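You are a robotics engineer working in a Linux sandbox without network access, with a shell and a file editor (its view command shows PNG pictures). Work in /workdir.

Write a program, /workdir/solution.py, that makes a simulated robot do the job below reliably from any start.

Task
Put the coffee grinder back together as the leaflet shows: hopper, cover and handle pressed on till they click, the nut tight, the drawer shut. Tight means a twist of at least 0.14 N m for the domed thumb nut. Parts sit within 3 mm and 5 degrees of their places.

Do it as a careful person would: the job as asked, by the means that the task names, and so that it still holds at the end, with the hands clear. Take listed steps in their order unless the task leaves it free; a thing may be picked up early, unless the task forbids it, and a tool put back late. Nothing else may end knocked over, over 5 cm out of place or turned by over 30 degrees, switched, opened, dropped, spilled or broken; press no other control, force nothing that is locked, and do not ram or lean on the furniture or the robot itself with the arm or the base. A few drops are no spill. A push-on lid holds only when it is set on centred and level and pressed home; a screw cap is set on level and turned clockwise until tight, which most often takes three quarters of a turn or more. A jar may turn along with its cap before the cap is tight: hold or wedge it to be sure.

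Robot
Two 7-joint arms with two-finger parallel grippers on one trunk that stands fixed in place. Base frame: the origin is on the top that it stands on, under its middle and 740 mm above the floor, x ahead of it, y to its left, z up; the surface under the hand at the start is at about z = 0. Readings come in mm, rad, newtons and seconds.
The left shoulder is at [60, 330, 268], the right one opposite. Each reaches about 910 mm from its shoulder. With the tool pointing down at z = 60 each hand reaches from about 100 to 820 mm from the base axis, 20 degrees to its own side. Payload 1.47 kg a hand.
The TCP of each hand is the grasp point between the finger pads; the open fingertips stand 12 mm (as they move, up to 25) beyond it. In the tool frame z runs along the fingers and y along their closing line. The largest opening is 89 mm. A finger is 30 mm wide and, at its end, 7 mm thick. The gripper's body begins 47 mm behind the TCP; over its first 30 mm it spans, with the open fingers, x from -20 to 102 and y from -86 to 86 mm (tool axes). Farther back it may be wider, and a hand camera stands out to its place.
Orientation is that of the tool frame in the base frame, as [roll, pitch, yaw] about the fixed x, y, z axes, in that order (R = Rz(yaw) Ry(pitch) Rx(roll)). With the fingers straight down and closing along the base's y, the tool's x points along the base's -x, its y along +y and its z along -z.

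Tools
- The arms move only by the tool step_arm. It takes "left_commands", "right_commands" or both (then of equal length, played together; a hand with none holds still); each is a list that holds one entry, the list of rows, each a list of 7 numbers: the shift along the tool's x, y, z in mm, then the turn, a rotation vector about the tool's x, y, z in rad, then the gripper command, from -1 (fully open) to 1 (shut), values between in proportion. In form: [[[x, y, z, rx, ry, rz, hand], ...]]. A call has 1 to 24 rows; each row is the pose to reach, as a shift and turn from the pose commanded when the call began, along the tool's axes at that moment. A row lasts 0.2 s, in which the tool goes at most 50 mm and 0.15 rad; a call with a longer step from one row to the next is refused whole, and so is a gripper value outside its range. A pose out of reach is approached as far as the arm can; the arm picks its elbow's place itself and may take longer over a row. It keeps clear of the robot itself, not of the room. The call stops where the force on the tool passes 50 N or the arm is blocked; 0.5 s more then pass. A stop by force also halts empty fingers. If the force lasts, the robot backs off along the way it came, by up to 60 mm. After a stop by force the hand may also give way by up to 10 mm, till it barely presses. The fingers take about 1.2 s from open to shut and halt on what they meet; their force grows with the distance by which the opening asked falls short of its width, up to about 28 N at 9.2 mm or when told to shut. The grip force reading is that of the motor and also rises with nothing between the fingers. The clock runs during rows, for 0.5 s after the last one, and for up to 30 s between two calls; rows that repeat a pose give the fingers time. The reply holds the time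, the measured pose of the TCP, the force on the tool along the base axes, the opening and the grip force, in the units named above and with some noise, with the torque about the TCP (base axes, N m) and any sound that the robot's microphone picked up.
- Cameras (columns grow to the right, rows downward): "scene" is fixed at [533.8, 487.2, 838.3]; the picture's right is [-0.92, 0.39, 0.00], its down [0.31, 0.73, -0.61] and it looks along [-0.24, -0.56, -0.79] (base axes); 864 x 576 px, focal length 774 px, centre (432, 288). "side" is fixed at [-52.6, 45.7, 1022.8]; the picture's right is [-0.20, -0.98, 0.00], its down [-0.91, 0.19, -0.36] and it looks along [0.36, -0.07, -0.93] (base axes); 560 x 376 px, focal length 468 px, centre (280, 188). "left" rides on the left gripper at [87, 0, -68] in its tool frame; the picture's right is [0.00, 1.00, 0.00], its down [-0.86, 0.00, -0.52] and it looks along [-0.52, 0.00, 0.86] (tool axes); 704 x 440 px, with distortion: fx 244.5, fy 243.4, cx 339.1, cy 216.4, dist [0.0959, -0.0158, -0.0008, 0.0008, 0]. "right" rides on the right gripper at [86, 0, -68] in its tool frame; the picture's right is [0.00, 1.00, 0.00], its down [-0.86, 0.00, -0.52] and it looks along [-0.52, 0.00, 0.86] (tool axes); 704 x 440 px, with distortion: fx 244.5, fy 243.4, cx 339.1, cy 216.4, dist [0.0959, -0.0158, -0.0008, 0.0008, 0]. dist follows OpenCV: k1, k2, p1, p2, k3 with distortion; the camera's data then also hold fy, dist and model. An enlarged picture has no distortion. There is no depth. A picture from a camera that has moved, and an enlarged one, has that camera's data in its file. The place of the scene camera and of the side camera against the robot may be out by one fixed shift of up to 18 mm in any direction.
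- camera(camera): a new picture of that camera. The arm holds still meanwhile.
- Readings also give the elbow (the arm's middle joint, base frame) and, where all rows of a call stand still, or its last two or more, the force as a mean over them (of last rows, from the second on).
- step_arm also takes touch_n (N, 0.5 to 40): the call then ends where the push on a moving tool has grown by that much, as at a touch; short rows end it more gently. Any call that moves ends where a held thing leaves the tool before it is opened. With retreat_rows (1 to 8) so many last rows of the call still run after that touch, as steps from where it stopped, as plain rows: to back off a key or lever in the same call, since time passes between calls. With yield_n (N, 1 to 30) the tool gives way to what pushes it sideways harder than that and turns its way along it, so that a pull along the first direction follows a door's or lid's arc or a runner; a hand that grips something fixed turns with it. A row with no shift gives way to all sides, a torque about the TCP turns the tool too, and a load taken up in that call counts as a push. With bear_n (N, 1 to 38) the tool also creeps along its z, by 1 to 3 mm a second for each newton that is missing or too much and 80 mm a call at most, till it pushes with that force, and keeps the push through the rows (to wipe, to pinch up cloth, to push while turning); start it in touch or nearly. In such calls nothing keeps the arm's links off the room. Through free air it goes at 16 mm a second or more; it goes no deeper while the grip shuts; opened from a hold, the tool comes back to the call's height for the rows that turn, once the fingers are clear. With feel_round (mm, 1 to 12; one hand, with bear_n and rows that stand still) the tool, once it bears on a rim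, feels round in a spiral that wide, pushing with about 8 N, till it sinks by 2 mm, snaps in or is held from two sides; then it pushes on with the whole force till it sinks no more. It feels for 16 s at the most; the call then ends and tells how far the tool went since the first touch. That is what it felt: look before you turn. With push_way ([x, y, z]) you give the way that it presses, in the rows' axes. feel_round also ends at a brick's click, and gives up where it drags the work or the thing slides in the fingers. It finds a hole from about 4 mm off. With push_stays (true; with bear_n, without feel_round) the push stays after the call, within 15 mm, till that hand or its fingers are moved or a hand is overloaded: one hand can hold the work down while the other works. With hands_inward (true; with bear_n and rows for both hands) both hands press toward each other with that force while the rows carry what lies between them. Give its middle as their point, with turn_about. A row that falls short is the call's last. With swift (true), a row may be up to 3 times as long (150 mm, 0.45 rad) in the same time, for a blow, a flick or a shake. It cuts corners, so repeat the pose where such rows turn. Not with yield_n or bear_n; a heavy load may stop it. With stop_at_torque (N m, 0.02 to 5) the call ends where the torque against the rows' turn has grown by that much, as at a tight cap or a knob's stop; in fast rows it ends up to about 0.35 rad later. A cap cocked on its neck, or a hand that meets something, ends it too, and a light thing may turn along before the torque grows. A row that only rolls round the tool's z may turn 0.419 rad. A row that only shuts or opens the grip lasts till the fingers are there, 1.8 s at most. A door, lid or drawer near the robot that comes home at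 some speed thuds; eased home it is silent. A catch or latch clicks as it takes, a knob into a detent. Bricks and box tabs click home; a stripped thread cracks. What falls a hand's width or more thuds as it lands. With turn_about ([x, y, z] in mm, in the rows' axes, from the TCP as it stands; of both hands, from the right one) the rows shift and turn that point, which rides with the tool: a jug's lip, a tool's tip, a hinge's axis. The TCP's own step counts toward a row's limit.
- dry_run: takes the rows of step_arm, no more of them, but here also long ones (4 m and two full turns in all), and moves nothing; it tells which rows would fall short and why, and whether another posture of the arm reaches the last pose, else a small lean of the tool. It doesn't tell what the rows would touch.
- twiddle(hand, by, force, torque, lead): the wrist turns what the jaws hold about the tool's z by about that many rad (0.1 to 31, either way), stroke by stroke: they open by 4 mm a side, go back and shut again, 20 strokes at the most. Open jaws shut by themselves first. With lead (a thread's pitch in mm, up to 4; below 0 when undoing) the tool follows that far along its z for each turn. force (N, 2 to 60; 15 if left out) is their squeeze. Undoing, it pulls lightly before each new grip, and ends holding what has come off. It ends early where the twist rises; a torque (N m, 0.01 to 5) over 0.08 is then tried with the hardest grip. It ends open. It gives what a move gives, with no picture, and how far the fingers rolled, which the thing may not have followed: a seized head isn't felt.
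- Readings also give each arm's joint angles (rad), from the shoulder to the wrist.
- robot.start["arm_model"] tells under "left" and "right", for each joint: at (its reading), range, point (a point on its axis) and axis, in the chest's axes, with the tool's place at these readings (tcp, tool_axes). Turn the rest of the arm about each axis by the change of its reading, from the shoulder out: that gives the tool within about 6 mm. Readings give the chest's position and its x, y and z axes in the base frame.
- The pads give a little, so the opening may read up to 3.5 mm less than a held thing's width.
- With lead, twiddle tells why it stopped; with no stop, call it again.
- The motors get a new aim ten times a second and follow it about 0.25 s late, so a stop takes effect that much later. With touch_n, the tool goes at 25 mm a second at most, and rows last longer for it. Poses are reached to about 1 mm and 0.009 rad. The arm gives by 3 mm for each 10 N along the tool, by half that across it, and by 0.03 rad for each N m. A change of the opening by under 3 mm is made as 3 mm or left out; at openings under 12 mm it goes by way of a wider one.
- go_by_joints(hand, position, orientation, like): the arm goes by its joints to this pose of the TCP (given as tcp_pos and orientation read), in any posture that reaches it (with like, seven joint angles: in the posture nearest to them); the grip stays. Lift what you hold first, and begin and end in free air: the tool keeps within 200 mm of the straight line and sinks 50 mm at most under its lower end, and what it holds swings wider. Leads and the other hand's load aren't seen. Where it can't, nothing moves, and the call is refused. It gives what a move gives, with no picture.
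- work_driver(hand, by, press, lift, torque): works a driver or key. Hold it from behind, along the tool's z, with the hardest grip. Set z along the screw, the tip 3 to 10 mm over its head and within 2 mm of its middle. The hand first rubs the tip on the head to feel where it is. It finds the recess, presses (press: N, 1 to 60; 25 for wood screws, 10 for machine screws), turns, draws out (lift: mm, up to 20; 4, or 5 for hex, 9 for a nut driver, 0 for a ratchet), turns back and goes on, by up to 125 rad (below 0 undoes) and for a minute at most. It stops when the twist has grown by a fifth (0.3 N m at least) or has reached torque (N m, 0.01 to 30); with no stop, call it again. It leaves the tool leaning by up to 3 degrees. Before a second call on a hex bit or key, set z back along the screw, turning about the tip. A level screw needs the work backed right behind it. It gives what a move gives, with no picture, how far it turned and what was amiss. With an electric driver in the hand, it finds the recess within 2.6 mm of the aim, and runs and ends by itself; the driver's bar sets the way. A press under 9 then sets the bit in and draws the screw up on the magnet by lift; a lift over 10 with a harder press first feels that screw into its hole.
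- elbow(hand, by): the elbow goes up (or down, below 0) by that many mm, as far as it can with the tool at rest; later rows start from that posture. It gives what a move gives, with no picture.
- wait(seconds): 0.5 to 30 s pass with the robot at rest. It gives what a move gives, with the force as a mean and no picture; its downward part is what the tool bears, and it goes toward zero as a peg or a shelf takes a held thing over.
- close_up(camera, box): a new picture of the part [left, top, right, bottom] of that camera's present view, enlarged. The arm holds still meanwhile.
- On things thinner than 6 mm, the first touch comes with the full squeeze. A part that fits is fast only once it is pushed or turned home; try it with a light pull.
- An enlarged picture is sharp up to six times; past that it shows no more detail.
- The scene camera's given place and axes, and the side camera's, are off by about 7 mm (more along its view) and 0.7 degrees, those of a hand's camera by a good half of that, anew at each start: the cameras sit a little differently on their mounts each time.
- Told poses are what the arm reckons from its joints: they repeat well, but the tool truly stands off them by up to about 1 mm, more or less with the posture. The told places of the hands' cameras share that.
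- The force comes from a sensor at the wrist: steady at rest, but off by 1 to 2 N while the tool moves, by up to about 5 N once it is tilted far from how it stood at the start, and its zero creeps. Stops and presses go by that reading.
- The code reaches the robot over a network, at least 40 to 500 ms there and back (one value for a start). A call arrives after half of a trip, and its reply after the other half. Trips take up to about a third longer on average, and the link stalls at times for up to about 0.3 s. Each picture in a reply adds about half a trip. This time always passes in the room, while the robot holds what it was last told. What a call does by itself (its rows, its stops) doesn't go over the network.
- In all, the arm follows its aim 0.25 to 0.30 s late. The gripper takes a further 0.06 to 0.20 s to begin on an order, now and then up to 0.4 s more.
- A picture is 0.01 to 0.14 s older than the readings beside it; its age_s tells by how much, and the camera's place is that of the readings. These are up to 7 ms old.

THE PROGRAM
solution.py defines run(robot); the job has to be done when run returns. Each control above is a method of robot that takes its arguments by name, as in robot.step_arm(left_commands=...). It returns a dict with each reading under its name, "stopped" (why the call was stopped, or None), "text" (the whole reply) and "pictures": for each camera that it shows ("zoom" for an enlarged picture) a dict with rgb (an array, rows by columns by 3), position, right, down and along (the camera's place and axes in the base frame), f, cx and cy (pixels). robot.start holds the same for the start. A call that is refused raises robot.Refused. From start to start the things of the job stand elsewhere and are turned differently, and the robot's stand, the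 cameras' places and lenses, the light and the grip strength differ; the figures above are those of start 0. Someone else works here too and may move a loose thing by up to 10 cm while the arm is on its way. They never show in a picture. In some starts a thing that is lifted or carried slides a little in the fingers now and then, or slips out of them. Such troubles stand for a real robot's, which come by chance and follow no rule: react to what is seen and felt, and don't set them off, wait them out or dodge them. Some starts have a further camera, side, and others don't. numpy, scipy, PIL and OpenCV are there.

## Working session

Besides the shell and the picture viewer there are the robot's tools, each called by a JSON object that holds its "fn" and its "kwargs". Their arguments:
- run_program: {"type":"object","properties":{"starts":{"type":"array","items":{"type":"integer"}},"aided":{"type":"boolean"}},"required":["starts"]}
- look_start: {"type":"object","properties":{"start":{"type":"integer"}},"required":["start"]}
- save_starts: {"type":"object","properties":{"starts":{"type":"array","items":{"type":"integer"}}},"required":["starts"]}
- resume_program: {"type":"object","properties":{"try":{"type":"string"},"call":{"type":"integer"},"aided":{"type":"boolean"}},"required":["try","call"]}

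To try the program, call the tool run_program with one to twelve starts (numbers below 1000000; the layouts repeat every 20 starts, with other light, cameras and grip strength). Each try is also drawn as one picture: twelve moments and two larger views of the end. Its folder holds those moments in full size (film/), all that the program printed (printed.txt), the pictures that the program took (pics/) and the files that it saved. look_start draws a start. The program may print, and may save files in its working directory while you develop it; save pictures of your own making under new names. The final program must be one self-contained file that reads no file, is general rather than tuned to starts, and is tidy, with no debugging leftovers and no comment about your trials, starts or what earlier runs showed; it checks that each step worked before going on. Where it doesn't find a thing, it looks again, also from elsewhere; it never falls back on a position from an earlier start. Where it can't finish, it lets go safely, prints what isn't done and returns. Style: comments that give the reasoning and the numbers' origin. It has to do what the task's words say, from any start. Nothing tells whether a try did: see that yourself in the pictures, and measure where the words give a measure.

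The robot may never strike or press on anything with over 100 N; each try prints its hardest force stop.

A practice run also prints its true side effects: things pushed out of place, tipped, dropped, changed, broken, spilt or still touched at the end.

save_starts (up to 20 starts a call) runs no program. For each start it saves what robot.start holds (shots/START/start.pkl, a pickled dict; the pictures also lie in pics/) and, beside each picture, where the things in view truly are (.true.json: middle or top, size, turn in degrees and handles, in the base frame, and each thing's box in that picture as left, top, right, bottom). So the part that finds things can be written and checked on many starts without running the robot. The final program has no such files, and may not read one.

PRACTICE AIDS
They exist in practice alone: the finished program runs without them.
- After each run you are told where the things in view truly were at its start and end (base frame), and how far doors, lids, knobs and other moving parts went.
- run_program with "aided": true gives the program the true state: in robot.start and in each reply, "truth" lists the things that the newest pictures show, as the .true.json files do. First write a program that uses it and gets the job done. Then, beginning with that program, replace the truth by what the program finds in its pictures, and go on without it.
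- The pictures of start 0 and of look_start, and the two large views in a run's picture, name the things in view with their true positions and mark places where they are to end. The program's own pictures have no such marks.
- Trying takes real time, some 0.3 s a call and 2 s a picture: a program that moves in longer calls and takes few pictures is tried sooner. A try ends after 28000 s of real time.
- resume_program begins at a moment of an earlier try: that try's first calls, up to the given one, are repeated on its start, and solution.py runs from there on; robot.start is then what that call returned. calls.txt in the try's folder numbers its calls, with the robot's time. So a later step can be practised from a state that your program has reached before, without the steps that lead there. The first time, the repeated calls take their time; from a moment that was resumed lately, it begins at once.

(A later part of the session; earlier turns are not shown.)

View /workdir/runs/054_start1001/film.png

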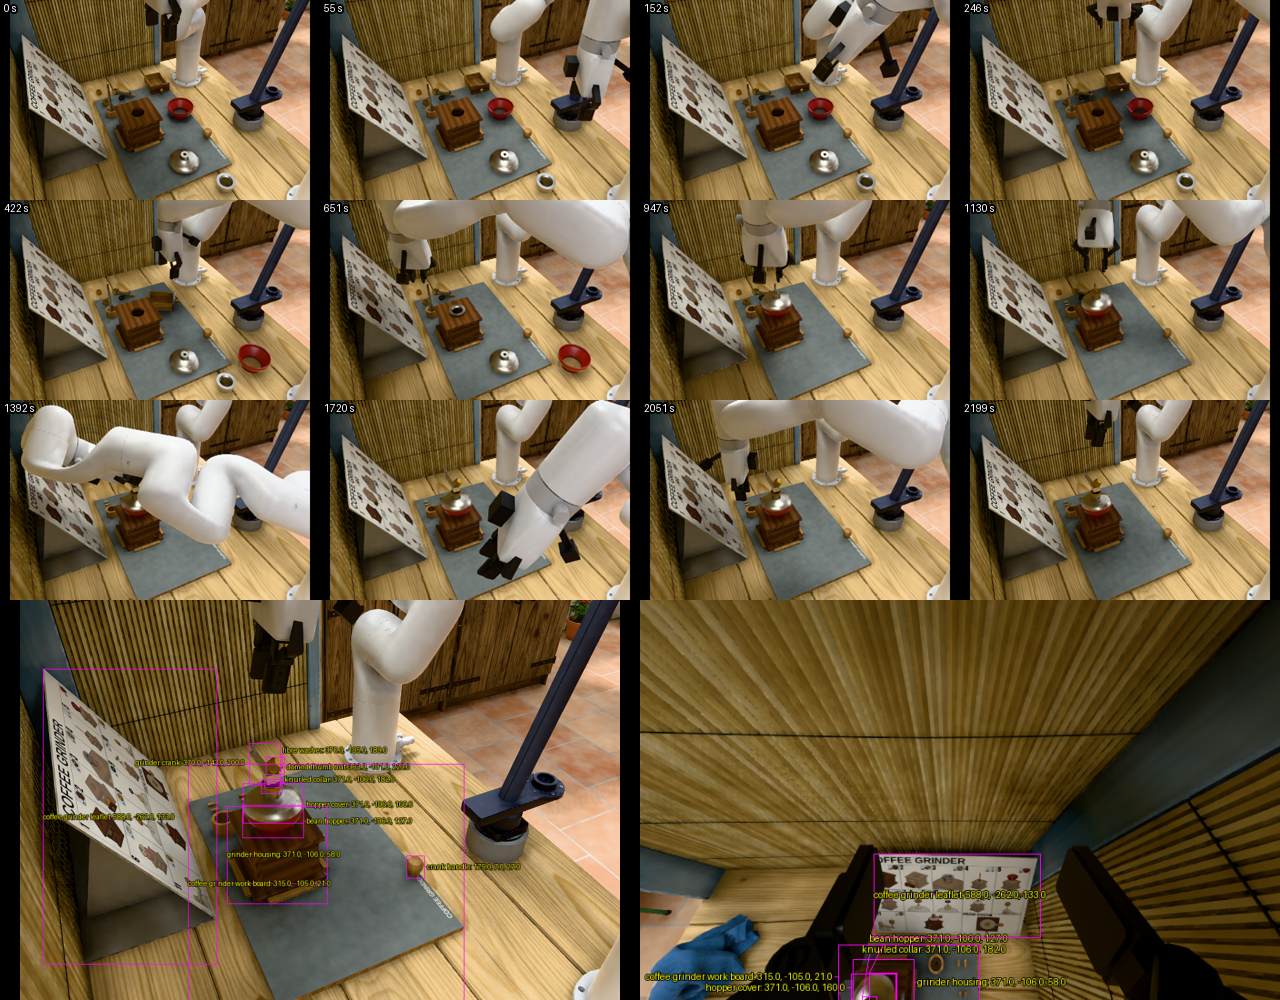

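```bash
cd /workdir; cat dev/p6_handling.py
```

```text
# ============================================================================
# Finding, picking up and setting down. The left arm has the room for it; the
# right one is hemmed in by the side wall and only helps out.
# ============================================================================

YAWS = wrap(np.arange(24) * math.pi / 12)
HOVER = 45.0
# A fit's support is 0.25 to 0.6 for a part seen close up, and under 0.15 for chance edges.
SURE = 0.2


class Handling:
    def __init__(self, robot):
        self.robot, self.room = robot, Room()
        self.hand, self.helper = Hand(robot, "left", self.room), Hand(robot, "right", self.room)
        self.hand.other, self.helper.other = self.helper, self.hand
        self.things = self.room.things
        self.last_seen = {}
        self.held = None      # the name and grip of what was picked up
        self.first_seen = None  # its pose in the tool frame as it looked before it was lifted
        self.taken_from = None
        self.missed = []      # tool poses at which a pick went wrong
        self.seated = set()  # the parts that stand in a seat or holder
        self.keep_free = []   # (shape, pose)s of spaces where nothing may be put down

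    def pose(self, name):
        return self.things[name][1]

    def home(self, name):
        return self.pose("housing") @ PARTS[name].home

    def note(self, name, T):
        self.things[name] = PARTS[name].shape, T
        self.last_seen[name] = apply(T, PARTS[name].shape.middle)[:2]

    # ---- Finding

    def survey(self, centres):
        views = [view.without(self.room.fixed()) for centre in centres
                 for view in self.hand.look_round(np.r_[centre, 15], 150, 340, 3, steep=0.76)]
        return Survey(views, np.min(centres, 0) - 150, np.max(centres, 0) + 150)

    def survey_housing(self):
        """What drops on its way to its seat may come to lie on the housing's top."""
        top = apply(self.pose("housing"), 95 * Z)
        views = [view.without(self.room.fixed()) for view in self.hand.look_round(top, 100, 280, 5, steep=0.6)]
        return Survey(views, top[:2] - 60, top[:2] + 60, top[2])

    def cells(self, wide=False):
        """Middles of patches that cover the board and the bench round it, and a ring further out."""
        places = ([(-290, 110), (-290, -130), (-60, -330), (-170, 400), (-20, 370), (150, 290)] if wide else
                  [(20, 220), (-170, 220), (-170, 0), (20, 0), (20, -220), (-170, -220)])
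        return self.room.bench[:2, 3] + places

    def fit_freely(self, name, T, views, reach, finest=3.0):
        part, others = PARTS[name], self.room.others(name)
        x, y, z = T[:3, :3].T
        turns = [0.07 * x, 0.07 * y] + ([] if part.round else [0.05 * z])
        match = fit(part.shape, T, views, freedom_of(2.5 * np.eye(3), turns), reach, others, finest)
        # A pose that is sunk into the ground by more than a fit's error is an unlikely one.
        points = apply(match.pose, part.shape.cloud)
        sunk = np.percentile(self.room.ground(points) - points[:, 2], 99)
        match.evidence /= 1 + (max(sunk - 2, 0) / 5) ** 2
        # The washer and the nut have the same girth, but the washer is black: it shows under a fifth
        # of a picture's usual brightness, the brass nut over half.
        if name in ("washer", "nut") and match.support > 0:
            shades = np.concatenate([view.brightness(points[view.shows(points, others)]) for view in views])
            if (np.mean(shades < 0.33) > 0.5) != (name == "washer"):
                return Match(match.pose)
        return match

    def matches(self, survey, name, thorough):
        """The places that look most like a part, the best first."""
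        shape, others, found = PARTS[name].shape, self.room.others(name), []
        stances = list(survey.stances(self.room, PARTS[name], thorough))
        for _, T in survey.candidates(shape, stances, self.room.others(name, "fixtures"), 5):
            middle = apply(T, shape.middle)
            views = [view for view in survey.views if view.shows(middle + [5 * Z], others).all()]
            views.sort(key=lambda view: -view.pixels_per_mm(middle))
            if len(views) > 1:
                match = self.fit_freely(name, T, views[:4], 9, 4.5)
                match.evidence /= len(views[:4])
                # No part lies within another one, or in the ground.
                points = apply(match.pose, shape.cloud[::5])
                depths = np.min([other.distance(apply(inv(P), points)) for other, P in others]
                                + [points[:, 2] - self.room.ground(points) + 5], 0)
                inner = [norm(apply(P, other.middle)[:2] - middle[:2]) < 0.5 * other.radius
                         for other, P in self.room.others(name, "fixtures")]
                if np.mean(depths < -3) < 0.15 and (survey.top or not any(inner)):
                    found.append(match)
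        return sorted(found, key=lambda match: -match.evidence)

    def take_stock(self):
        """Finds the loose parts roughly, so that the arm can keep clear of them."""
        survey, names = self.survey(self.cells()), [name for name in PARTS if name not in self.seated | {"spindle"}]
        for name in names:
            self.things.pop(name, None)
        for name in names:
            found = self.matches(survey, name, False)
            if not found or found[0].support < SURE:
                found += self.matches(survey, name, True)
            best = max(found + [Match(None)], key=lambda match: match.evidence)
            if best.support > 0.6 * SURE:
                self.note(name, best.pose)

    def look_closely(self, name, T, least=SURE):
        """Measures a part that should be about at this pose. Tells whether it is there."""
        part, shape = PARTS[name], PARTS[name].shape
        middle = apply(T, shape.middle)
        self.things[name] = shape, T
        views = self.hand.look_round(middle, shape.radius + 22, 165 + shape.radius, 3, 0.5, self.room.others(name))
        del self.things[name]
        # A part in a seat is partly hidden, and is hardly to be mistaken there.
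        if name in self.seated:
            best = self.fit_freely(name, T, views, 9)
            if best.support > 0.6 * SURE:
                self.note(name, best.pose)
                return True
            self.seated.discard(name)
        bare = [view.without(self.room.fixed()) for view in views]
        best = self.fit_freely(name, T, bare, 9)
        if middle[2] < 70 and (best.support < 1.5 * SURE or not part.round):
            for other in self.matches(Survey(bare, middle[:2] - 36, middle[:2] + 36), name, True)[:2]:
                best = max(best, self.fit_freely(name, other.pose, bare, 3), key=lambda match: match.evidence)
        if best.support < least:
            return False
        self.note(name, self.levelled(name, self.fit_freely(name, best.pose, views, 3), views))
        return True

    def levelled(self, name, match, views):
        """A part that stands nearly level on the ground or on a rest (6 or 8 mm high) does so exactly."""
        part, T = PARTS[name], match.pose
        level = about(apply(T, part.shape.middle), swing(T[:3, 2], Z)) @ T
        gaps = self.room.ground(apply(T, part.shape.middle)) + np.array([0, 6, 8]) - level[2, 3]
        gap = gaps[np.abs(gaps).argmin()]
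        if tilt_of(T) * part.shape.radius < 2 and abs(gap) < 2:
            freedom = freedom_of([X, Y], [] if part.round else [0.01 * Z])
            level = fit(part.shape, shift(gap * Z) @ level, views, freedom, 3, self.room.others(name))
            if level.support > 0.75 * match.support:
                return level.pose
        return T

    def locate(self, name):
        """Looks where the part should be, then round there, then all over the bench. It may be in its
        place and only show faintly. So the arm keeps clear of that place meanwhile, and where the bench
        shows nothing better, a weaker match will do there."""
        expected = self.things.get(name)
        if expected and self.look_closely(name, expected[1]):
            return
        self.room.unseen = [expected] if expected else []
        try:
            if not (name in self.last_seen and self.search(name, self.survey([self.last_seen[name]]))
                    or self.search(name, self.survey(self.cells()))
                    or self.search(name, self.survey_housing())
                    or expected and self.look_closely(name, expected[1], 0.7 * SURE)
                    or self.search(name, self.survey(self.cells(wide=True)))):
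                raise Trouble(f"the {name} can't be found")
        finally:
            self.room.unseen = []
            if expected:
                self.things.setdefault(name, expected)

    def search(self, name, survey):
        return any(match.support > 0.6 * SURE and self.look_closely(name, match.pose)
                   for match in self.matches(survey, name, True)[:2])

    # ---- Picking up

    def grips(self, name, T):
        """The grips that the hand can take on a part at this pose, from above, the best first.
        In a tight corner only a lean in between the usual ones may do."""
        return next(filter(None, (self.grips_leaning(name, T, more) for more in (0, 0.1, 0.05, -0.05))), [])

    def grips_leaning(self, name, T, more):
        hand, shape = self.hand, PARTS[name].shape
        obstacles, itself = hand.obstacles(name), Obstacles(self.room, [(shape, T)])
        nearby = apply(inv(T), np.vstack([obstacles.cloud, apply(self.room.bench, self.room.BOARD_EDGE)]))
        nearby = nearby[norm(nearby - shape.middle) < shape.radius + 40]
        down, found = -T[2, :3], []
        for pinch in PARTS[name].pinches:
            height = apply(T, pinch.point)[2] - self.room.ground(apply(T, pinch.point))
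            for lean in np.add(pinch.leans, more):
                if pinch.axes(lean)[:3, 2] @ down < 0.5:
                    continue
                grip = Grip(pinch, lean, down, height, shape.cloud, nearby)
                tool = T @ grip.pose
                if grip.cost > 20 or self.room.to_ground(hand_points(tool, grip.width)) < 0.3:
                    continue
                strain = hand.strain(tool, grip.gap, obstacles)
                if strain == math.inf:
                    grip.gap = min(grip.width + 8, WIDEST)
                    strain = hand.strain(tool, grip.gap, obstacles) + 1
                if (strain < math.inf and itself.to_things(tool, fingers(grip.width)[2:] + PALM) > 0.5
                        and all(itself.to_things(shift(h * Z) @ tool, fingers(grip.gap)) > 0.5 for h in (0, 8, 18))
                        and all(hand.strain(shift(h * Z) @ tool, grip.gap, obstacles) < math.inf
                                for h in (20, HOVER))):
                    grip.cost += strain + 3 * sum(norm(tool[:3, 3] - other[:3, 3]) < 15
                                                  and norm(rotvec(inv(other) @ tool)) < 0.35 for other in self.missed)
                    found.append(grip)
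        return sorted(found, key=lambda grip: grip.cost)

    def go_over(self, tool, gap, height=HOVER):
        """The fingers are set first, unless they have no room to open where they are."""
        hand = self.hand
        if gap < hand.gap or hand.obstacles().to_hand(hand.T, gap) > 8:
            hand.set_gap(gap)
        hand.travel(shift(height * Z) @ tool)
        if hand.asked_gap != gap:
            hand.set_gap(gap)

    def pick(self, name, grip):
        hand, (shape, T) = self.hand, self.things[name]
        self.go_over(T @ grip.pose, grip.gap)
        # Someone may have moved it while the arm was on its way.
        view = hand.look(apply(T, shape.middle), shape.radius + 8)
        freedom = freedom_of([1.5 * X, 1.5 * Y], [] if PARTS[name].round else [0.02 * Z])
        seen = fit(shape, T, [view], freedom, 5, self.room.others(name))
        if seen.support < 0.5 * SURE or norm(apply(seen.pose, shape.middle) - apply(T, shape.middle)) > 3.5:
            raise Trouble(f"the {name} is no longer where it was")
        tool = between(T, seen.pose, 0.4) @ grip.pose
        hand.settle(shift(HOVER * Z) @ tool)
        self.missed.append(tool)
        if hand.line(tool, 5, touch=6):
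            raise Trouble(f"the fingers met something beside the {name}")
        hand.settle(tool)
        hand.set_gap(0)
        if not grip.width - 4.5 < hand.gap < grip.width + 3.5:
            raise Trouble(f"the fingers missed the {name}")
        self.missed.pop()
        del self.things[name]
        self.seated.discard(name)
        self.held, self.taken_from, hand.load = (name, grip), T, (shape, inv(grip.pose))
        seen = self.seen_in_hand(inv(grip.pose))
        self.first_seen = seen.pose if seen.support > 0.75 * SURE else inv(grip.pose)
        self.rise()

    def seen_in_hand(self, held):
        """The match of the held part, in the tool frame. One view can't tell how far off the part is,
        so it is taken to move along its height rather than across the pads."""
        hand, shape = self.hand, self.hand.load[0]
        T = hand.T @ held
        middle, up, closing = apply(T, shape.middle), T[:3, 2], hand.T[:3, 1]
        lever, sideways = middle - apply(hand.T, 15 * Z), np.cross(closing, up)
        turns = np.array([np.r_[np.cross(w, lever), w, np.zeros(6)] for w in (0.06 * closing, 0.015 * sideways)]).T
        freedom = np.hstack([freedom_of([2.5 * up, 0.8 * closing, 0.1 * sideways]), turns])
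        match = fit(shape, T, [hand.look(middle, shape.radius + 6)], freedom, 7, self.room.others())
        match.pose = inv(hand.T) @ match.pose
        return match

    def check_load(self):
        """Compares the part in the hand with how it looked there before it was lifted, so that the
        camera's own error drops out. A slip is a slide downward and a turn between the pads."""
        hand, (shape, _), (name, grip) = self.hand, self.hand.load, self.held
        seen = self.seen_in_hand(self.first_seen)
        if hand.gap < grip.width - 5 or (seen.support < 0.25 * SURE and grip.width < 6):
            hand.load = None
            raise Trouble(f"the {name} is no longer in the fingers")
        held, change = inv(grip.pose), seen.pose @ inv(self.first_seen)
        pads, up = 15 * Z, hand.T[2, :3]
        slide = up @ (apply(change, pads) - pads)
        slip = shift(up * min(slide, 0)) @ about(pads, Y * rotvec(change))
        points = apply(held, shape.cloud)
        if seen.support > 0.75 * SURE and slide < 2 and norm(apply(slip, points) - points).max() > 1.5:
            hand.load = shape, slip @ held

    def rise(self):
        """Straight up, till the hand and its load are clear of what they were close to, but not
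        into anything that overhangs the hand."""
        hand, obstacles, top = self.hand, self.hand.obstacles(), self.hand.T
        least = min(obstacles.to_hand(shift(HOVER * Z) @ hand.T, hand.gap) - 1.5, 4)
        for height in (20, *np.arange(HOVER, 142, 12)):
            T = shift(height * Z) @ hand.T
            q = hand.chain.solve(T, hand.q)
            if q is None or height > HOVER and obstacles.to_hand(T, hand.gap) < least:
                break
            top = T
            if height >= HOVER and hand.clearance(obstacles, q)[0] > 12:
                break
        hand.line(top, 12)

    def fetch(self, name, goal_for):
        """Picks a part up with a grip for which goal_for gives a goal, and returns that. Where there
        is none, the part is first set down in a handier place and stance."""
        for _ in range(4):
            for grip in self.grips(name, self.pose(name)):
                goal = None if grip.makeshift else goal_for(grip)
                if goal is not None:
                    self.pick(name, grip)
                    return goal
            self.move_aside(name, goal_for)
        raise Trouble(f"there is no good grip on the {name}")

    # ---- Setting down

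    def free_places(self, name, taken):
        """Level places with room round them. The arm has most freedom on the board's left half."""
        radius = PARTS[name].shape.radius
        places = np.array([(x, y, 0.0) for x in range(-260, 90, 20) for y in range(-200, 300, 20)])
        from_best = norm(places - (-110, 120, 0))
        places = apply(self.room.bench, places)
        places[:, 2] = self.room.ground(places)
        level = np.ptp(self.room.ground(places[:, None] + circle(12) * (0.8 * radius + 8)), axis=1) == 0
        room = np.minimum(taken.tree.query(places + 10 * Z)[0] - radius, 45)
        kept = []
        for place in places[level][np.argsort((0.06 * from_best - room)[level])]:
            if len(kept) < 12 and all(norm(place - other) > 45 for other in kept):
                kept.append(place)
        return kept

    def free_goals(self, name, grips):
        """Grips and poses to go with them: in free places, in the part's handiest stances first."""
        part, obstacles = PARTS[name], self.hand.obstacles(name)
        taken = Obstacles(self.room, self.room.others(name) + (self.keep_free if name != "drawer" else []))
        for rest, place in itertools.product(part.rests, self.free_places(name, taken)):
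            stances = [(grip, part.stance(rest, grip)) for grip in grips]
            stances = [(grip, stance) for grip, stance in stances if stance is not None][:6]
            found = []
            for yaw in YAWS[::2]:
                for grip, stance in stances:
                    goal = shift(place) @ turn(yaw * Z) @ stance
                    if taken.to_load(apply(goal, part.shape.cloud[::3])) < 10:
                        break
                    # A part that has to be left lying shows its top to the arm, for the next grip.
                    cost = 3 * (1 - goal[:3, 2] @ (-0.6, 0.8, 0))
                    if not part.round and rest is part.rests[0]:
                        cost = 0.5 * abs(wrap(yaw - yaw_of(part.home)))
                    cost += grip.cost + self.strain_along(goal @ grip.pose, grip, (0, HOVER), obstacles)
                    if cost < math.inf:
                        found.append((cost, grip, goal))
                        break
            for _, grip, goal in sorted(found, key=lambda f: f[0])[:2 if part.round else 6]:
                yield grip, goal

    def free_goal(self, name, grips, goal_for=None):
        """The first of these from which the part can be taken to its seat, or else be stood up."""
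        part, best = PARTS[name], None
        for grip, goal in itertools.islice(self.free_goals(name, grips), 18):
            then = self.grips(name, goal) if goal_for else []
            if (not goal_for or any(not other.makeshift and goal_for(other) is not None for other in then)
                    or tilt_of(goal) > 0.5 and any(part.stance(part.rests[0], other) is not None for other in then)):
                return grip, goal
            best = best or (grip, goal)
        if not best:
            raise NoRoom(f"there is no way to move the {name} to a free place")
        return best

    def strain_along(self, tool, grip, heights, obstacles):
        """The cost of setting a part down from these heights and letting go of it."""
        cost = 0
        for height in heights:
            cost += self.hand.strain(shift(height * Z) @ tool, min(grip.width + 12, WIDEST), obstacles, 0.3)
            if cost == math.inf:
                break
        return cost

    def move_aside(self, name, goal_for=None):
        grip, goal = self.free_goal(name, self.grips(name, self.pose(name)), goal_for)
        self.pick(name, grip)
        self.put_down(goal)
        self.locate(name)

    def put_down(self, goal):
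        hand = self.hand
        hand.travel(shift(HOVER * Z) @ goal @ inv(hand.load[1]))
        self.check_load()
        tool = goal @ inv(hand.load[1])
        hand.line(shift(20 * Z) @ tool, 12)
        if not hand.line(shift(5 * Z) @ tool, 4, touch=4):
            hand.line(shift(-5 * Z) @ tool, 1, touch=3)
        self.release()

    def release(self, seated=False):
        hand, (name, grip) = self.hand, self.held
        if seated:
            self.seated.add(name)
        self.note(name, hand.T @ hand.load[1])
        self.held = hand.load = None
        hand.set_gap(grip.width + 12)
        self.rise()

    def feed(self, start, end, zero, play, seat, touch=2.5):
        """Moves the held part gently from one pose to the other, and on till it rests, which it has
        to do within seat mm of the end. Where it catches earlier it gives way to a sideways push,
        or else tries places round about, play mm apart. zero is the force that it read in free air."""
        hand = self.hand
        way = end[:3, 3] - start[:3, 3]
        length, way = norm(way), way / norm(way)
        # The pads centre the part along their closing line, so it is more likely off across that.
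        across = np.cross(hand.T[:3, 1], way)
        across /= norm(across)
        pattern = [play * (a * across + b * np.cross(way, across)) for a, b in (
            (1, 0), (-1, 0), (0, 1), (0, -1), (2, 0), (-2, 0), (1, 1), (-1, -1), (1, -1), (-1, 1), (3, 0), (-3, 0),
            (0, 2), (0, -2))]

        def tool(depth, offset):
            return shift(offset + depth * way) @ start @ inv(hand.load[1])

        hand.settle(tool(0, 0))
        offset, ledge, deepest = np.zeros(3), -math.inf, -math.inf
        for _ in range(30):
            touched = hand.line(tool(length + 3, offset), 0.9, touch=touch)
            depth = ((hand.T @ hand.load[1])[:3, 3] - start[:3, 3]) @ way
            if depth > length - seat or not touched:
                return
            push = hand.resting_force() - zero
            # The force reading is off by 1 to 2 N while the hand moves, so a stop may be a false one.
            if norm(push) < 1 and depth > deepest + 0.7:
                deepest = depth
                continue
            hand.line(shift(-2.5 * way) @ hand.T)
            sideways = push - (push @ way) * way
            if norm(sideways) > max(1.5, -0.7 * push @ way):
                offset = offset + 0.6 * play * sideways / norm(sideways)
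            else:
                if depth > ledge + 2.5:
                    ledge, tries = depth, [offset + step for step in pattern]
                if not tries:
                    break
                offset = tries.pop(0)
            hand.settle(tool(depth - 2, offset), 3)
        hand.line(tool(-8, offset), 8)
        raise Trouble(f"the {self.held[0]} does not go in")

    def recover(self):
        """Leaves the hand empty and in free air, and what it held on the bench."""
        hand = self.hand
        if self.held and hand.load:
            self.rise()
            self.put_down(self.free_goal(self.held[0], [self.held[1]])[1])
            return
        if self.held:
            # What slipped out may have dropped back to where it stood, or on into its seat.
            (name, grip), self.held = self.held, None
            lost_at = (hand.T @ inv(grip.pose))[:2, 3]
            self.note(name, min(self.taken_from, self.home(name), key=lambda T: norm(T[:2, 3] - lost_at)))
            self.last_seen[name] = lost_at
        if hand.asked_gap == 0:
            hand.set_gap(hand.gap + 14)
        self.rise()
```

```bash
cd /workdir; cat dev/p4_motion.py
```

```text
# ============================================================================
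# The arm, the room that it moves in, and its motions
# ============================================================================

DOWN = np.diag([-1.0, 1.0, -1.0, 1.0])  # fingers straight down, closing along y
BOARD_TOP = 10.0
LINK_RADIUS = 68
PALM_CLOUD = np.vstack([b.surface(14) for b in PALM])


class Trouble(Exception):
    """A step did not go as planned."""


class Knock(Trouble):
    """The arm met something where it expected free air."""


class NoRoom(Trouble):
    """The arm can't get to where it should."""


def easiest(options, cost):
    least, best = min([(math.inf, None)] + [(cost(option), option) for option in options], key=lambda pair: pair[0])
    if least == math.inf:
        raise NoRoom("there is no room for the hand")
    return best


class Chain:
    """One arm's kinematics, from the arm model in the start's readings."""

    def __init__(self, start, side):
        model = start["arm_model"][side]
        chest = shift(start["chest position"])
        chest[:3, :3] = np.array(start["chest axes"]).T
        self.at, self.range = np.array(model["at"]), np.array(model["range"])
        self.points = apply(chest, model["point"])
        self.axes = np.array(model["axis"]) @ chest[:3, :3].T
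        self.axes /= norm(self.axes)[:, None]
        tool = shift(model["tcp"])
        tool[:3, :3] = Rotation.from_matrix(np.array(model["tool_axes"]).T).as_matrix()
        self.tool = chest @ tool
        self.mirror = 1 if side == "right" else -1

    def forward(self, q):
        """The tool's pose, and a point on and the direction of each joint's axis."""
        R, p = np.eye(3), np.zeros(3)
        points, axes = np.empty((7, 3)), np.empty((7, 3))
        for i, angle in enumerate(q - self.at):
            points[i], axes[i] = R @ self.points[i] + p, R @ self.axes[i]
            R = R @ cv2.Rodrigues(self.axes[i] * angle)[0]
            p = points[i] - R @ self.points[i]
        T = shift(p)
        T[:3, :3] = R
        return T @ self.tool, points, axes

    def solve(self, T, seed=None):
        """Joint angles with the elbow up, as the arm itself holds it, or None. Poses near a
        stretched arm, a straight wrist or the end of the last joint's range count as out of reach."""
        reach = T[:3, 3] - 247 * T[:3, 2] - self.points[1]
        if norm(reach) > 730:
            return None
        if seed is None:
            seed = np.array([self.mirror * math.atan2(reach[1], reach[0]), 0.3, 0.15, 1.6, 0, 1.3, 0])
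            seed[6] = self.mirror * yaw_of(inv(self.forward(seed)[0]) @ T)
        q = np.array(seed, float)
        for _ in range(30):
            now, points, axes = self.forward(q)
            error = np.r_[T[:3, 3] - now[:3, 3], 200 * rotvec(T @ inv(now)), 100 * (0.15 - q[2])]
            if norm(error) < 0.5:
                q[6] = wrap(q[6])
                ok = 0.6 < q[3] < 3.08 and 0.2 < q[5] < 2.75 and abs(q[6]) < 2.85 and abs(q[4]) < 2.7
                return q if ok else None
            J = np.vstack([np.cross(axes, now[:3, 3] - points).T, 200 * axes.T, 100 * np.eye(7)[2]])
            step = np.linalg.solve(J.T @ J + 30 * np.eye(7), J.T @ error)
            q += step * min(1, 0.5 / np.abs(step).max())
        return None

    def links(self, q):
        """Centres of balls of LINK_RADIUS that hold the upper arm (the first three), the elbow, the
        forearm and the wrist (the last three). The forearm bulges outward at both its ends."""
        T, points, axes = self.forward(q)
        elbow, wrist, bend = points[3], points[4], points[6] - 97 * T[:3, 2]
        outward, middle = -self.mirror * axes[3], wrist - self.mirror * 200 * axes[4]
        return np.vstack([points[1] + np.outer((0.35, 0.6, 0.85), points[2] - points[1]),
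                          elbow - 25 * outward, elbow + 60 * outward, spaced(elbow + 60 * outward, middle, 55),
                          spaced(middle, wrist - self.mirror * 35 * axes[5], 45), wrist, bend, (bend + points[6]) / 2])


def joint_line(a, b, step):
    """Joint angles from a to b, so close that no joint moves the hand by more than step mm."""
    n = math.ceil(max(np.abs(b - a) * [700, 700, 400, 500, 250, 250, 110]) / step + 1e-6)
    return [a + (b - a) * (i + 1) / n for i in range(n)]


def hand_points(tool, gap):
    return apply(tool, np.vstack([PALM_CLOUD] + [b.corners() for b in fingers(gap)]))


class Room:
    """What is known to be where. The furniture is given from the housing, which is wedged on
    its work board; all sizes are measured in the pictures and rounded outward."""

    BOARD = Box((-205, 95), (-235, 235), (-10, 0))
    BOARD_LINES = Shape([BOARD] + BATTENS, step=6)
    BOARD_EDGE = np.vstack([spaced(a, b, 2) for a, b in BOARD.lines() if a[2] == b[2] == 0])
    FURNITURE = [Box((-262, 400), (-425, -380), (-800, 960)),  # the bench's side wall
                 Box((285, 400), (-425, 650), (-10, 960)),     # its back wall
                 Box((-355, 400), (-425, 650), (945, 1050)),   # its roof
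                 Box((-45, 200), (330, 560), (-10, 115)),      # laundry on its left end
                 Box((-675, 0), (-440, -410), (690, 1500)),    # a rail behind the side wall
                 Box((-1500, -850), (-1500, 650), (0, 1500)),  # the rest of the yard is left alone
                 Box((-1500, 400), (-1500, -820), (0, 1500))]
    TOWEL = Box((-350, -70), (-450, -410), (420, 715))         # it hangs from that rail
    LEAFLET_FOOT, LEAFLET_SLOPE = 108.0, 0.70                  # x of its foot, and dx/dz
    # The robot's own camera post and feet, in the base frame.
    POST = [Box((-150, 100), (-45, 45), (0, 130)), Box((-150, 55), (-35, 35), (0, 900))]
    FEET = [Box((-10, 130), (260, 400), (0, 330)), Box((-10, 130), (-400, -260), (0, 330))]

    def __init__(self):
        self.bench = None  # the housing's place, without its slight turn
        self.things = {}   # name: (shape, pose)
        self.unseen = []   # the (shape, pose) of a part that is being searched for, as last known
        self.clicks = 0    # push fits that were heard to snap in, less those heard to pop out

    def listen(self, reply):
        heard = str(reply.get("heard"))
        self.clicks += heard.count("snap") + heard.count("click") - heard.count("pop")

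    def ground(self, P):
        """The height of the board or of the bench's top under each point."""
        q = P[..., :2] - self.bench[:2, 3]
        on = np.all((q > self.BOARD.lo[:2]) & (q < self.BOARD.hi[:2]), -1)
        return self.bench[2, 3] - np.where(on, 0, BOARD_TOP)

    def to_furniture(self, P, clear_of_feet=slice(None)):
        distances = [box.distance(P) for box in self.POST] + [box.distance(P[clear_of_feet]) for box in self.FEET]
        if self.bench is None:
            # Till the bench's place is known, the hand keeps to the space in front of the robot.
            distances += [620 - P[:, 0], 330 + P[:, 1]]
        else:
            q = apply(inv(self.bench), P)
            distances += [box.distance(q) for box in self.FURNITURE]
            leaflet = self.LEAFLET_FOOT + self.LEAFLET_SLOPE * (q[:, 2] + BOARD_TOP) - q[:, 0]
            distances.append(np.max([leaflet / math.hypot(1, self.LEAFLET_SLOPE), q[:, 1] - 190, -385 - q[:, 1]], 0))
        return min(d.min() for d in distances)

    def to_ground(self, P):
        if self.bench is None:
            return P[:, 2].min() - 150
        q = apply(inv(self.bench), P)
        return min(self.BOARD.distance(q).min(), q[:, 2].min() + BOARD_TOP)

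    def to_towel(self, P):
        return math.inf if self.bench is None else self.TOWEL.distance(apply(inv(self.bench), P)).min()

    def fixed(self):
        """The (shape, pose)s whose long straight edges might be taken for a loose part's."""
        return [self.things["housing"], (self.BOARD_LINES, self.bench)]

    def others(self, *names):
        return [thing for name, thing in self.things.items() if name not in names]


class Obstacles:
    """The room with some things and the other arm in it, ready for many questions of distance."""

    def __init__(self, room, things, other_hand=None):
        self.room = room
        far = np.array([[0, 0, -1e4]])
        clouds = [far] + [apply(T, shape.cloud) for shape, T in things]
        self.other_arm = self.other_hand = far
        if other_hand:
            self.other_arm = other_hand.chain.links(other_hand.q)
            self.other_hand = hand_points(other_hand.T, other_hand.gap)[::4]
            clouds.append(apply(other_hand.T, np.vstack([b.surface(8) for b in PALM + fingers(other_hand.gap)])))
        self.cloud = np.vstack(clouds)
        self.tree = cKDTree(self.cloud)

    def to_solids(self, P):
        """The distance of some points from the furniture and from the other arm."""
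        return min(self.room.to_furniture(P), norm(P[:, None] - self.other_arm).min() - LINK_RADIUS)

    def to_things(self, tool, boxes):
        """The distance (up to 30) from boxes in the tool frame to the things."""
        P = apply(inv(tool), self.cloud)
        P = P[np.all((P > (-94, -120, -215)) & (P < (134, 120, 55)), 1)]
        least = 30
        for box in boxes:
            near = P[np.all((P > box.lo - least) & (P < box.hi + least), 1)]
            if len(near):
                least = min(least, box.distance(near).min())
        return least

    def to_hand(self, tool, gap):
        return min(self.to_things(tool, fingers(gap) + PALM), self.to_solids(hand_points(tool, gap)[::2]))

    def to_load(self, P):
        return min(self.tree.query(P, distance_upper_bound=50)[0].min(), self.to_solids(P[::4]), 50)

    def to_links(self, centres):
        """The robot itself refuses to bring an arm within some 55 mm of the other hand."""
        return min(self.tree.query(centres, distance_upper_bound=120)[0].min(),
                   self.room.to_furniture(centres, slice(3, None)),
                   norm(centres[:, None] - self.other_hand).min() - 60,
                   norm(centres[:, None] - self.other_arm).min() - LINK_RADIUS) - LINK_RADIUS


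class Hand:
    """One hand. Rows are reckoned from the measured pose, so that errors don't add up."""

    def __init__(self, robot, side, room):
        self.robot, self.side, self.room = robot, side, room
        self.chain = Chain(robot.start, side)
        self.other = None
        self.rng = np.random.default_rng(0)
        self.asked_gap = WIDEST
        self.load = None  # the shape that it holds, and its pose in the tool frame
        self.read(robot.start)
        self.mount = Mount(inv(self.T) @ frame_of(robot.start["pictures"][side]))

    def obstacles(self, *skip):
        return Obstacles(self.room, self.room.others(*skip) + self.room.unseen, self.other)

    # ---- Motions along given lines

    def read(self, reply):
        self.T = shift(reply[self.side + "_tcp_pos"])
        self.T[:3, :3] = Rotation.from_euler("xyz", reply[self.side + "_orientation"]).as_matrix()
        self.q = np.array(reply[self.side + "_joint angles"])
        self.gap = reply[self.side + "_finger_gap"]
        self.force = np.array(reply[self.side + "_ft_force"])
        self.room.listen(reply)
        return reply

    def stopped(self, reply):
        """Takes in a reply, and tells why the move was stopped. A part that is lost is trouble."""
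        why = self.read(reply)["stopped"]
        if why and "left the tool" in why and self.load:
            self.load = None
            raise Trouble("it slipped out of the fingers")
        return why

    def play(self, poses, touch=None, give_way=None):
        """Runs through the poses. With touch (N), tells whether such a push ended the move."""
        options = {key: n for key, n in (("touch_n", touch), ("yield_n", give_way)) if n}
        grip = float(np.clip(1 - 2 * self.asked_gap / WIDEST, -1, 1))
        base = self.T
        for i in range(0, len(poses), 24):
            steps = [inv(base) @ T for T in poses[i:i + 24]]
            rows = [[*map(float, T[:3, 3]), *map(float, rotvec(T)), grip] for T in steps]
            why = self.stopped(self.robot.step_arm(**{self.side + "_commands": [rows]}, **options))
            base = base @ steps[-1]
            if why and "left the tool" in why:
                return self.line(poses[-1], 10, touch=touch)
            if why and not touch:
                raise (Knock if "force" in why else Trouble)(why)
            if why:
                return True
        return False

    def line(self, T, step=30.0, rest=1, touch=None):
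        n = math.ceil(max(norm(T[:3, 3] - self.T[:3, 3]) / step, norm(rotvec(inv(self.T) @ T)) / 0.12, 1))
        return self.play([between(self.T, T, (i + 1) / n) for i in range(n)] + [T] * rest, touch)

    def settle(self, T, step=10.0):
        """The arm stops up to 1 mm off its aim; small further moves take that out."""
        for _ in range(4):
            if norm(self.T[:3, 3] - T[:3, 3]) < 0.25 and norm(rotvec(inv(self.T) @ T)) < 0.004:
                break
            self.line(T, step)

    def set_gap(self, gap, give_way=None):
        self.asked_gap = float(np.clip(gap, 0, WIDEST))
        self.play([self.T] * (8 if give_way else 1), give_way=give_way)
        self.play([self.T] * 2)

    def resting_force(self):
        self.stopped(self.robot.wait(seconds=0.5))
        return self.force

    # ---- Motions through free air

    def clearance(self, obstacles, q):
        """How far the arm and its load are from things and furniture, from the ground and from the towel.
        That counts apart: an arm that starts out against it still has to keep off what is hard."""
        T, links = self.chain.forward(q)[0], self.chain.links(q)
        near = min(obstacles.to_hand(T, self.gap), obstacles.to_links(links))
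        points = hand_points(T, self.gap)
        low = self.room.to_ground(points)
        soft = min(self.room.to_towel(points[::4]), self.room.to_towel(links) - LINK_RADIUS)
        if self.load:
            points = apply(T @ self.load[1], self.load[0].cloud[::3])
            near, low = min(near, obstacles.to_load(points)), min(low, self.room.to_ground(points))
        return np.array([near, low, soft])

    def strain(self, tool, gap, obstacles, least=1.5):
        """A cost for bent joints and lack of room at a pose; infinite if it can't be taken."""
        q = self.chain.solve(tool)
        if q is None or self.room.to_ground(hand_points(tool, gap)) < 0.3:
            return math.inf
        room = min(obstacles.to_hand(tool, gap), obstacles.to_links(self.chain.links(q)))
        return 0.15 * abs(q[6]) + abs(q[4]) + 6 / (room + 1) if room > least else math.inf

    @staticmethod
    def needed(q, margin, ends):
        """Near the ends of a way, the arm needs only as much room as the ends have."""
        return np.min([margin] + [room - 1.5 + 30 * np.abs(q - end).max() for end, room in ends], 0)

    def route(self, goal, obstacles):
        """Joint angles along a way to the goal that keeps clear of everything: straight in joint
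        space if that will do, else over higher places at its ends or nearer the shoulder."""
        start = self.chain.solve(self.T, self.q)
        if start is None or np.abs(start - self.q).max() > 0.7:
            return None

        def above(q):
            T = self.chain.forward(q)[0]
            inward = (self.chain.points[1] - T[:3, 3]) * [1, 1, 0]
            yield q
            for up, back in ((50, 0), (110, 0), (60, 60), (180, 0), (130, 70), (250, 0),
                             (220, 110), (120, 170), (230, 230)):
                via = self.chain.solve(shift(up * Z + back * inward / norm(inward)) @ T, q)
                if via is not None and abs(via[6] - q[6]) < 2:
                    yield via

        known = {}

        def clear(a, b, margin):
            key = a.tobytes(), b.tobytes(), margin
            if key not in known:
                steps = joint_line(a, b, 16)
                known[key] = all(np.all(self.clearance(obstacles, q) >= self.needed(q, margin, ends))
                                 for q in steps[2::4] + steps[::4] + steps[1::2])
            return known[key]

        ends = [(q, self.clearance(obstacles, q)) for q in (start, goal)]
        ways = [(start, a, b, goal) for a, b in itertools.product(above(start), above(goal))]
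        ways.sort(key=lambda way: sum(len(joint_line(a, b, 5)) for a, b in zip(way, way[1:])))
        # Loose parts may be moved unseen, so ways that pass above all of them come first.
        for margin in ((22, 65, 20), (10, 30, 10)):
            for way in ways:
                legs = [(a, b) for a, b in zip(way, way[1:]) if a is not b]
                if all(clear(a, b, margin) for a, b in legs):
                    return [q for a, b in legs for q in joint_line(a, b, 450)]
        return None

    def random_route(self, goal, obstacles):
        """A way found by growing random trees from both ends till they meet, then cut short.
        The wrist and the hand also keep clear of their own upper arm."""
        rng, weight = self.rng, np.array([5, 5, 3, 4, 2, 2, 0.7])

        def room(q):
            T, links = self.chain.forward(q)[0], self.chain.links(q)
            wrist = np.vstack([links[-3:], apply(T, [-30 * Z, -110 * Z])])
            return np.r_[self.clearance(obstacles, q), links[:, 2].min() - LINK_RADIUS,
                         norm(wrist[:, None] - links[:4]).min() - 2 * LINK_RADIUS]

        def advance(a, b):
            for q in joint_line(a, b, 22):
                if np.any(room(q) < self.needed(q, (20, 65, 20, 80, 20), ends)):
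                    return a, False
                a = q
            return b, True

        def grow(tree, aim, most):
            nearest = int(norm((np.array([q for q, _ in tree]) - aim) * weight).argmin())
            a = tree[nearest][0]
            q, there = advance(a, a + (aim - a) * min(1, most / (norm((aim - a) * weight) + 1e-9)))
            if q is not a:
                tree.append((q, nearest))
            return there

        def branch(tree):
            i = len(tree) - 1
            while i is not None:
                q, i = tree[i]
                yield q

        ends = [(q, room(q)) for q in (self.q, goal)]
        trees = [[(q, None)] for q, _ in ends]
        low, high = self.chain.range.T + [[0.12], [-0.12]]
        for attempt in range(6000):
            one, other = trees[::1 if attempt % 2 else -1]
            # Aims lie near the straight way, or near the tree itself, which lets it creep out of a corner.
            near = self.q + rng.random() * (goal - self.q) if rng.random() < 0.5 else one[rng.integers(len(one))][0]
            aim = near + 0.8 * rng.standard_normal(7)
            grow(one, np.clip(aim, low, high), 3)
            if grow(other, one[-1][0], math.inf):
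                way = list(branch(trees[0]))[::-1] + list(branch(trees[1]))[1:]
                for _ in range(60):
                    i, j = sorted(rng.integers(len(way), size=2))
                    if j > i + 1 and advance(way[i], way[j])[1]:
                        del way[i + 1:j]
                return [q for a, b in zip(way, way[1:]) for q in joint_line(a, b, 300)]
        return None

    def by_joints(self, q):
        T = self.chain.forward(q)[0]
        angles = Rotation.from_matrix(T[:3, :3]).as_euler("xyz")
        return self.stopped(self.robot.go_by_joints(
            hand=self.side, position=T[:3, 3].tolist(), orientation=angles.tolist(), like=q.tolist()))

    def swing_to(self, q):
        """One leg by the joints. Where the robot refuses that, rows follow the same way.
        A blocked arm goes back the way it came, so that it doesn't stay leaning on anything."""
        came_from = self.q
        try:
            why = self.by_joints(q)
        except self.robot.Refused:
            poses = [self.T]
            for via in joint_line(self.q, q, 25):
                pose = self.chain.forward(via)[0]
                n = math.ceil(max(norm(pose[:3, 3] - poses[-1][:3, 3]) / 45,
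                                  norm(rotvec(inv(pose) @ poses[-1])) / 0.14, 1))
                poses += [between(poses[-1], pose, (i + 1) / n) for i in range(n)]
            self.play(poses[1:] + [poses[-1]])
            return
        if why and "blocked" in why:
            self.by_joints(came_from)
        if why:
            raise (Knock if "force" in why or "blocked" in why else Trouble)(why)

    def travel(self, T):
        """Goes to a pose through free air."""
        goal, obstacles = self.chain.solve(T), self.obstacles()
        if goal is None or self.clearance(obstacles, goal).min() < 0:
            raise NoRoom("there is no room for the hand")
        way = self.route(goal, obstacles) or self.random_route(goal, obstacles)
        if not way:
            raise NoRoom("there is no free way for the arm")
        for q in way:
            self.swing_to(q)
        if 2 < norm(self.T[:3, 3] - T[:3, 3]) < 40 and self.line(T, 5, touch=8):
            raise Knock("the hand met something on its way")
        if norm(self.T[:3, 3] - T[:3, 3]) > 6:
            raise NoRoom("the arm fell short")

    def park(self):
        """The hand waits high up, pointing forward and down, with its camera on top."""
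        wrist = shift(280, -280 * self.chain.mirror, 800)
        self.travel(wrist @ turn(-1.1 * Y) @ turn(math.pi * Z) @ DOWN @ shift(0, 0, 247))

    # ---- The hand's camera

    def look(self, point, half):
        """An enlarged picture of what lies within half mm of a point."""
        lens = self.robot.start["pictures"][self.side]
        p = apply(inv(self.T @ self.mount.true), point)
        p[2] = max(p[2], 30)
        size = np.array(lens["rgb"].shape[1::-1])
        # Past six times an enlarged picture gains no detail.
        box = size / 2 * np.clip(half * lens["f"] * norm(p) / p[2] ** 2 / (size[1] / 2), 1 / 6, 1)
        centre = np.clip(p[:2] / p[2] * lens["f"] + (lens["cx"], lens["cy"]), box, size - box)
        reply = self.robot.close_up(camera=self.side, box=[int(v) for v in (*centre - box, *centre + box)])
        self.room.listen(reply)
        return View(reply["pictures"]["zoom"], self.mount, self.gap, point)

    def look_round(self, point, half, distance, count, steep=0.0, hidden_by=()):
        """Pictures of a point from several sides, with the point above the fingers in each. They
        are taken from at least this steeply above (sine), and past the things that could hide it."""
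        options, obstacles = [], self.obstacles()
        targets = point + np.vstack([np.zeros(3), 0.25 * half * circle(6)])
        for yaw, (lean, off), far in itertools.product(
                np.arange(12) * math.pi / 6, ((0.5, 0.08), (0.25, 0.08), (0, 0.08), (0, 0.35), (-0.25, 0.08),
                                              (-0.25, 0.35), (-0.5, 0.35)), (1, 1.4)):
            T = turn(yaw * Z) @ DOWN @ turn(lean * Y)
            camera = T @ self.mount.true
            back = camera[:3, :3] @ (math.sin(off) * Y - math.cos(off) * Z)
            eye = point + far * distance * back
            T[:3, 3] = eye - camera[:3, 3]
            q = self.chain.solve(T) if back[2] > steep else None
            if q is not None:
                hidden = np.any([np.zeros(len(targets))] + [shape.hides(apply(inv(P), targets), apply(inv(P), eye))
                                                            for shape, P in hidden_by], 0)
                options.append((10 * hidden.mean() + 6 * (far - 1), T, q, back))
        views, ways = [], []

        def cost(option):
            own, _, q, back = option
            alike = max([0] + [back @ way - 0.65 for way in ways])
            return own + 20 * alike + 0.5 * norm((q - self.q) * [2, 2, 0, 2, 1, 1, 0.6])

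        while options and len(views) < count:
            options.sort(key=cost)
            _, T, q, back = options.pop(0)
            if np.all(self.clearance(obstacles, q) > (16, 50, 16)):
                try:
                    self.travel(T)
                except NoRoom:
                    continue
                views.append(self.look(point, half))
                ways.append(back)
        return views
```

```bash
cd /workdir; ls runs/054_start1001 | grep -v "^show_\|^survey" | head -30; ls runs/054_start1001/show_083*; sed -n 1,16p runs/054_start1001/calls.txt | cut -c1-420
```

```text
calls.txt
ck_0.pkl
ck_1.pkl
ck_2.pkl
ck_3.pkl
ck_4.pkl
ck_5.pkl
ck_6.pkl
ck_7.pkl
ck_8.pkl
film
film.png
log.txt
pics
printed.txt
solution.py
runs/054_start1001/show_0832_094_nut.jpg
runs/054_start1001/show_0832_094_nut.pkl
runs/054_start1001/show_0838_095_nut.jpg
runs/054_start1001/show_0838_095_nut.pkl
1 1.2 s go_by_joints
2 1.3 s close_up
3 6.0 s go_by_joints
4 6.1 s close_up
5 9.0 s go_by_joints
6 9.1 s close_up
7 20.6 s go_by_joints
8 21.9 s go_by_joints
9 23.8 s go_by_joints
10 25.7 s go_by_joints
11 28.2 s go_by_joints
12 29.5 s step_arm
13 30.5 s step_arm
14 30.6 s camera
15 33.2 s go_by_joints
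16 33.3 s close_up
```

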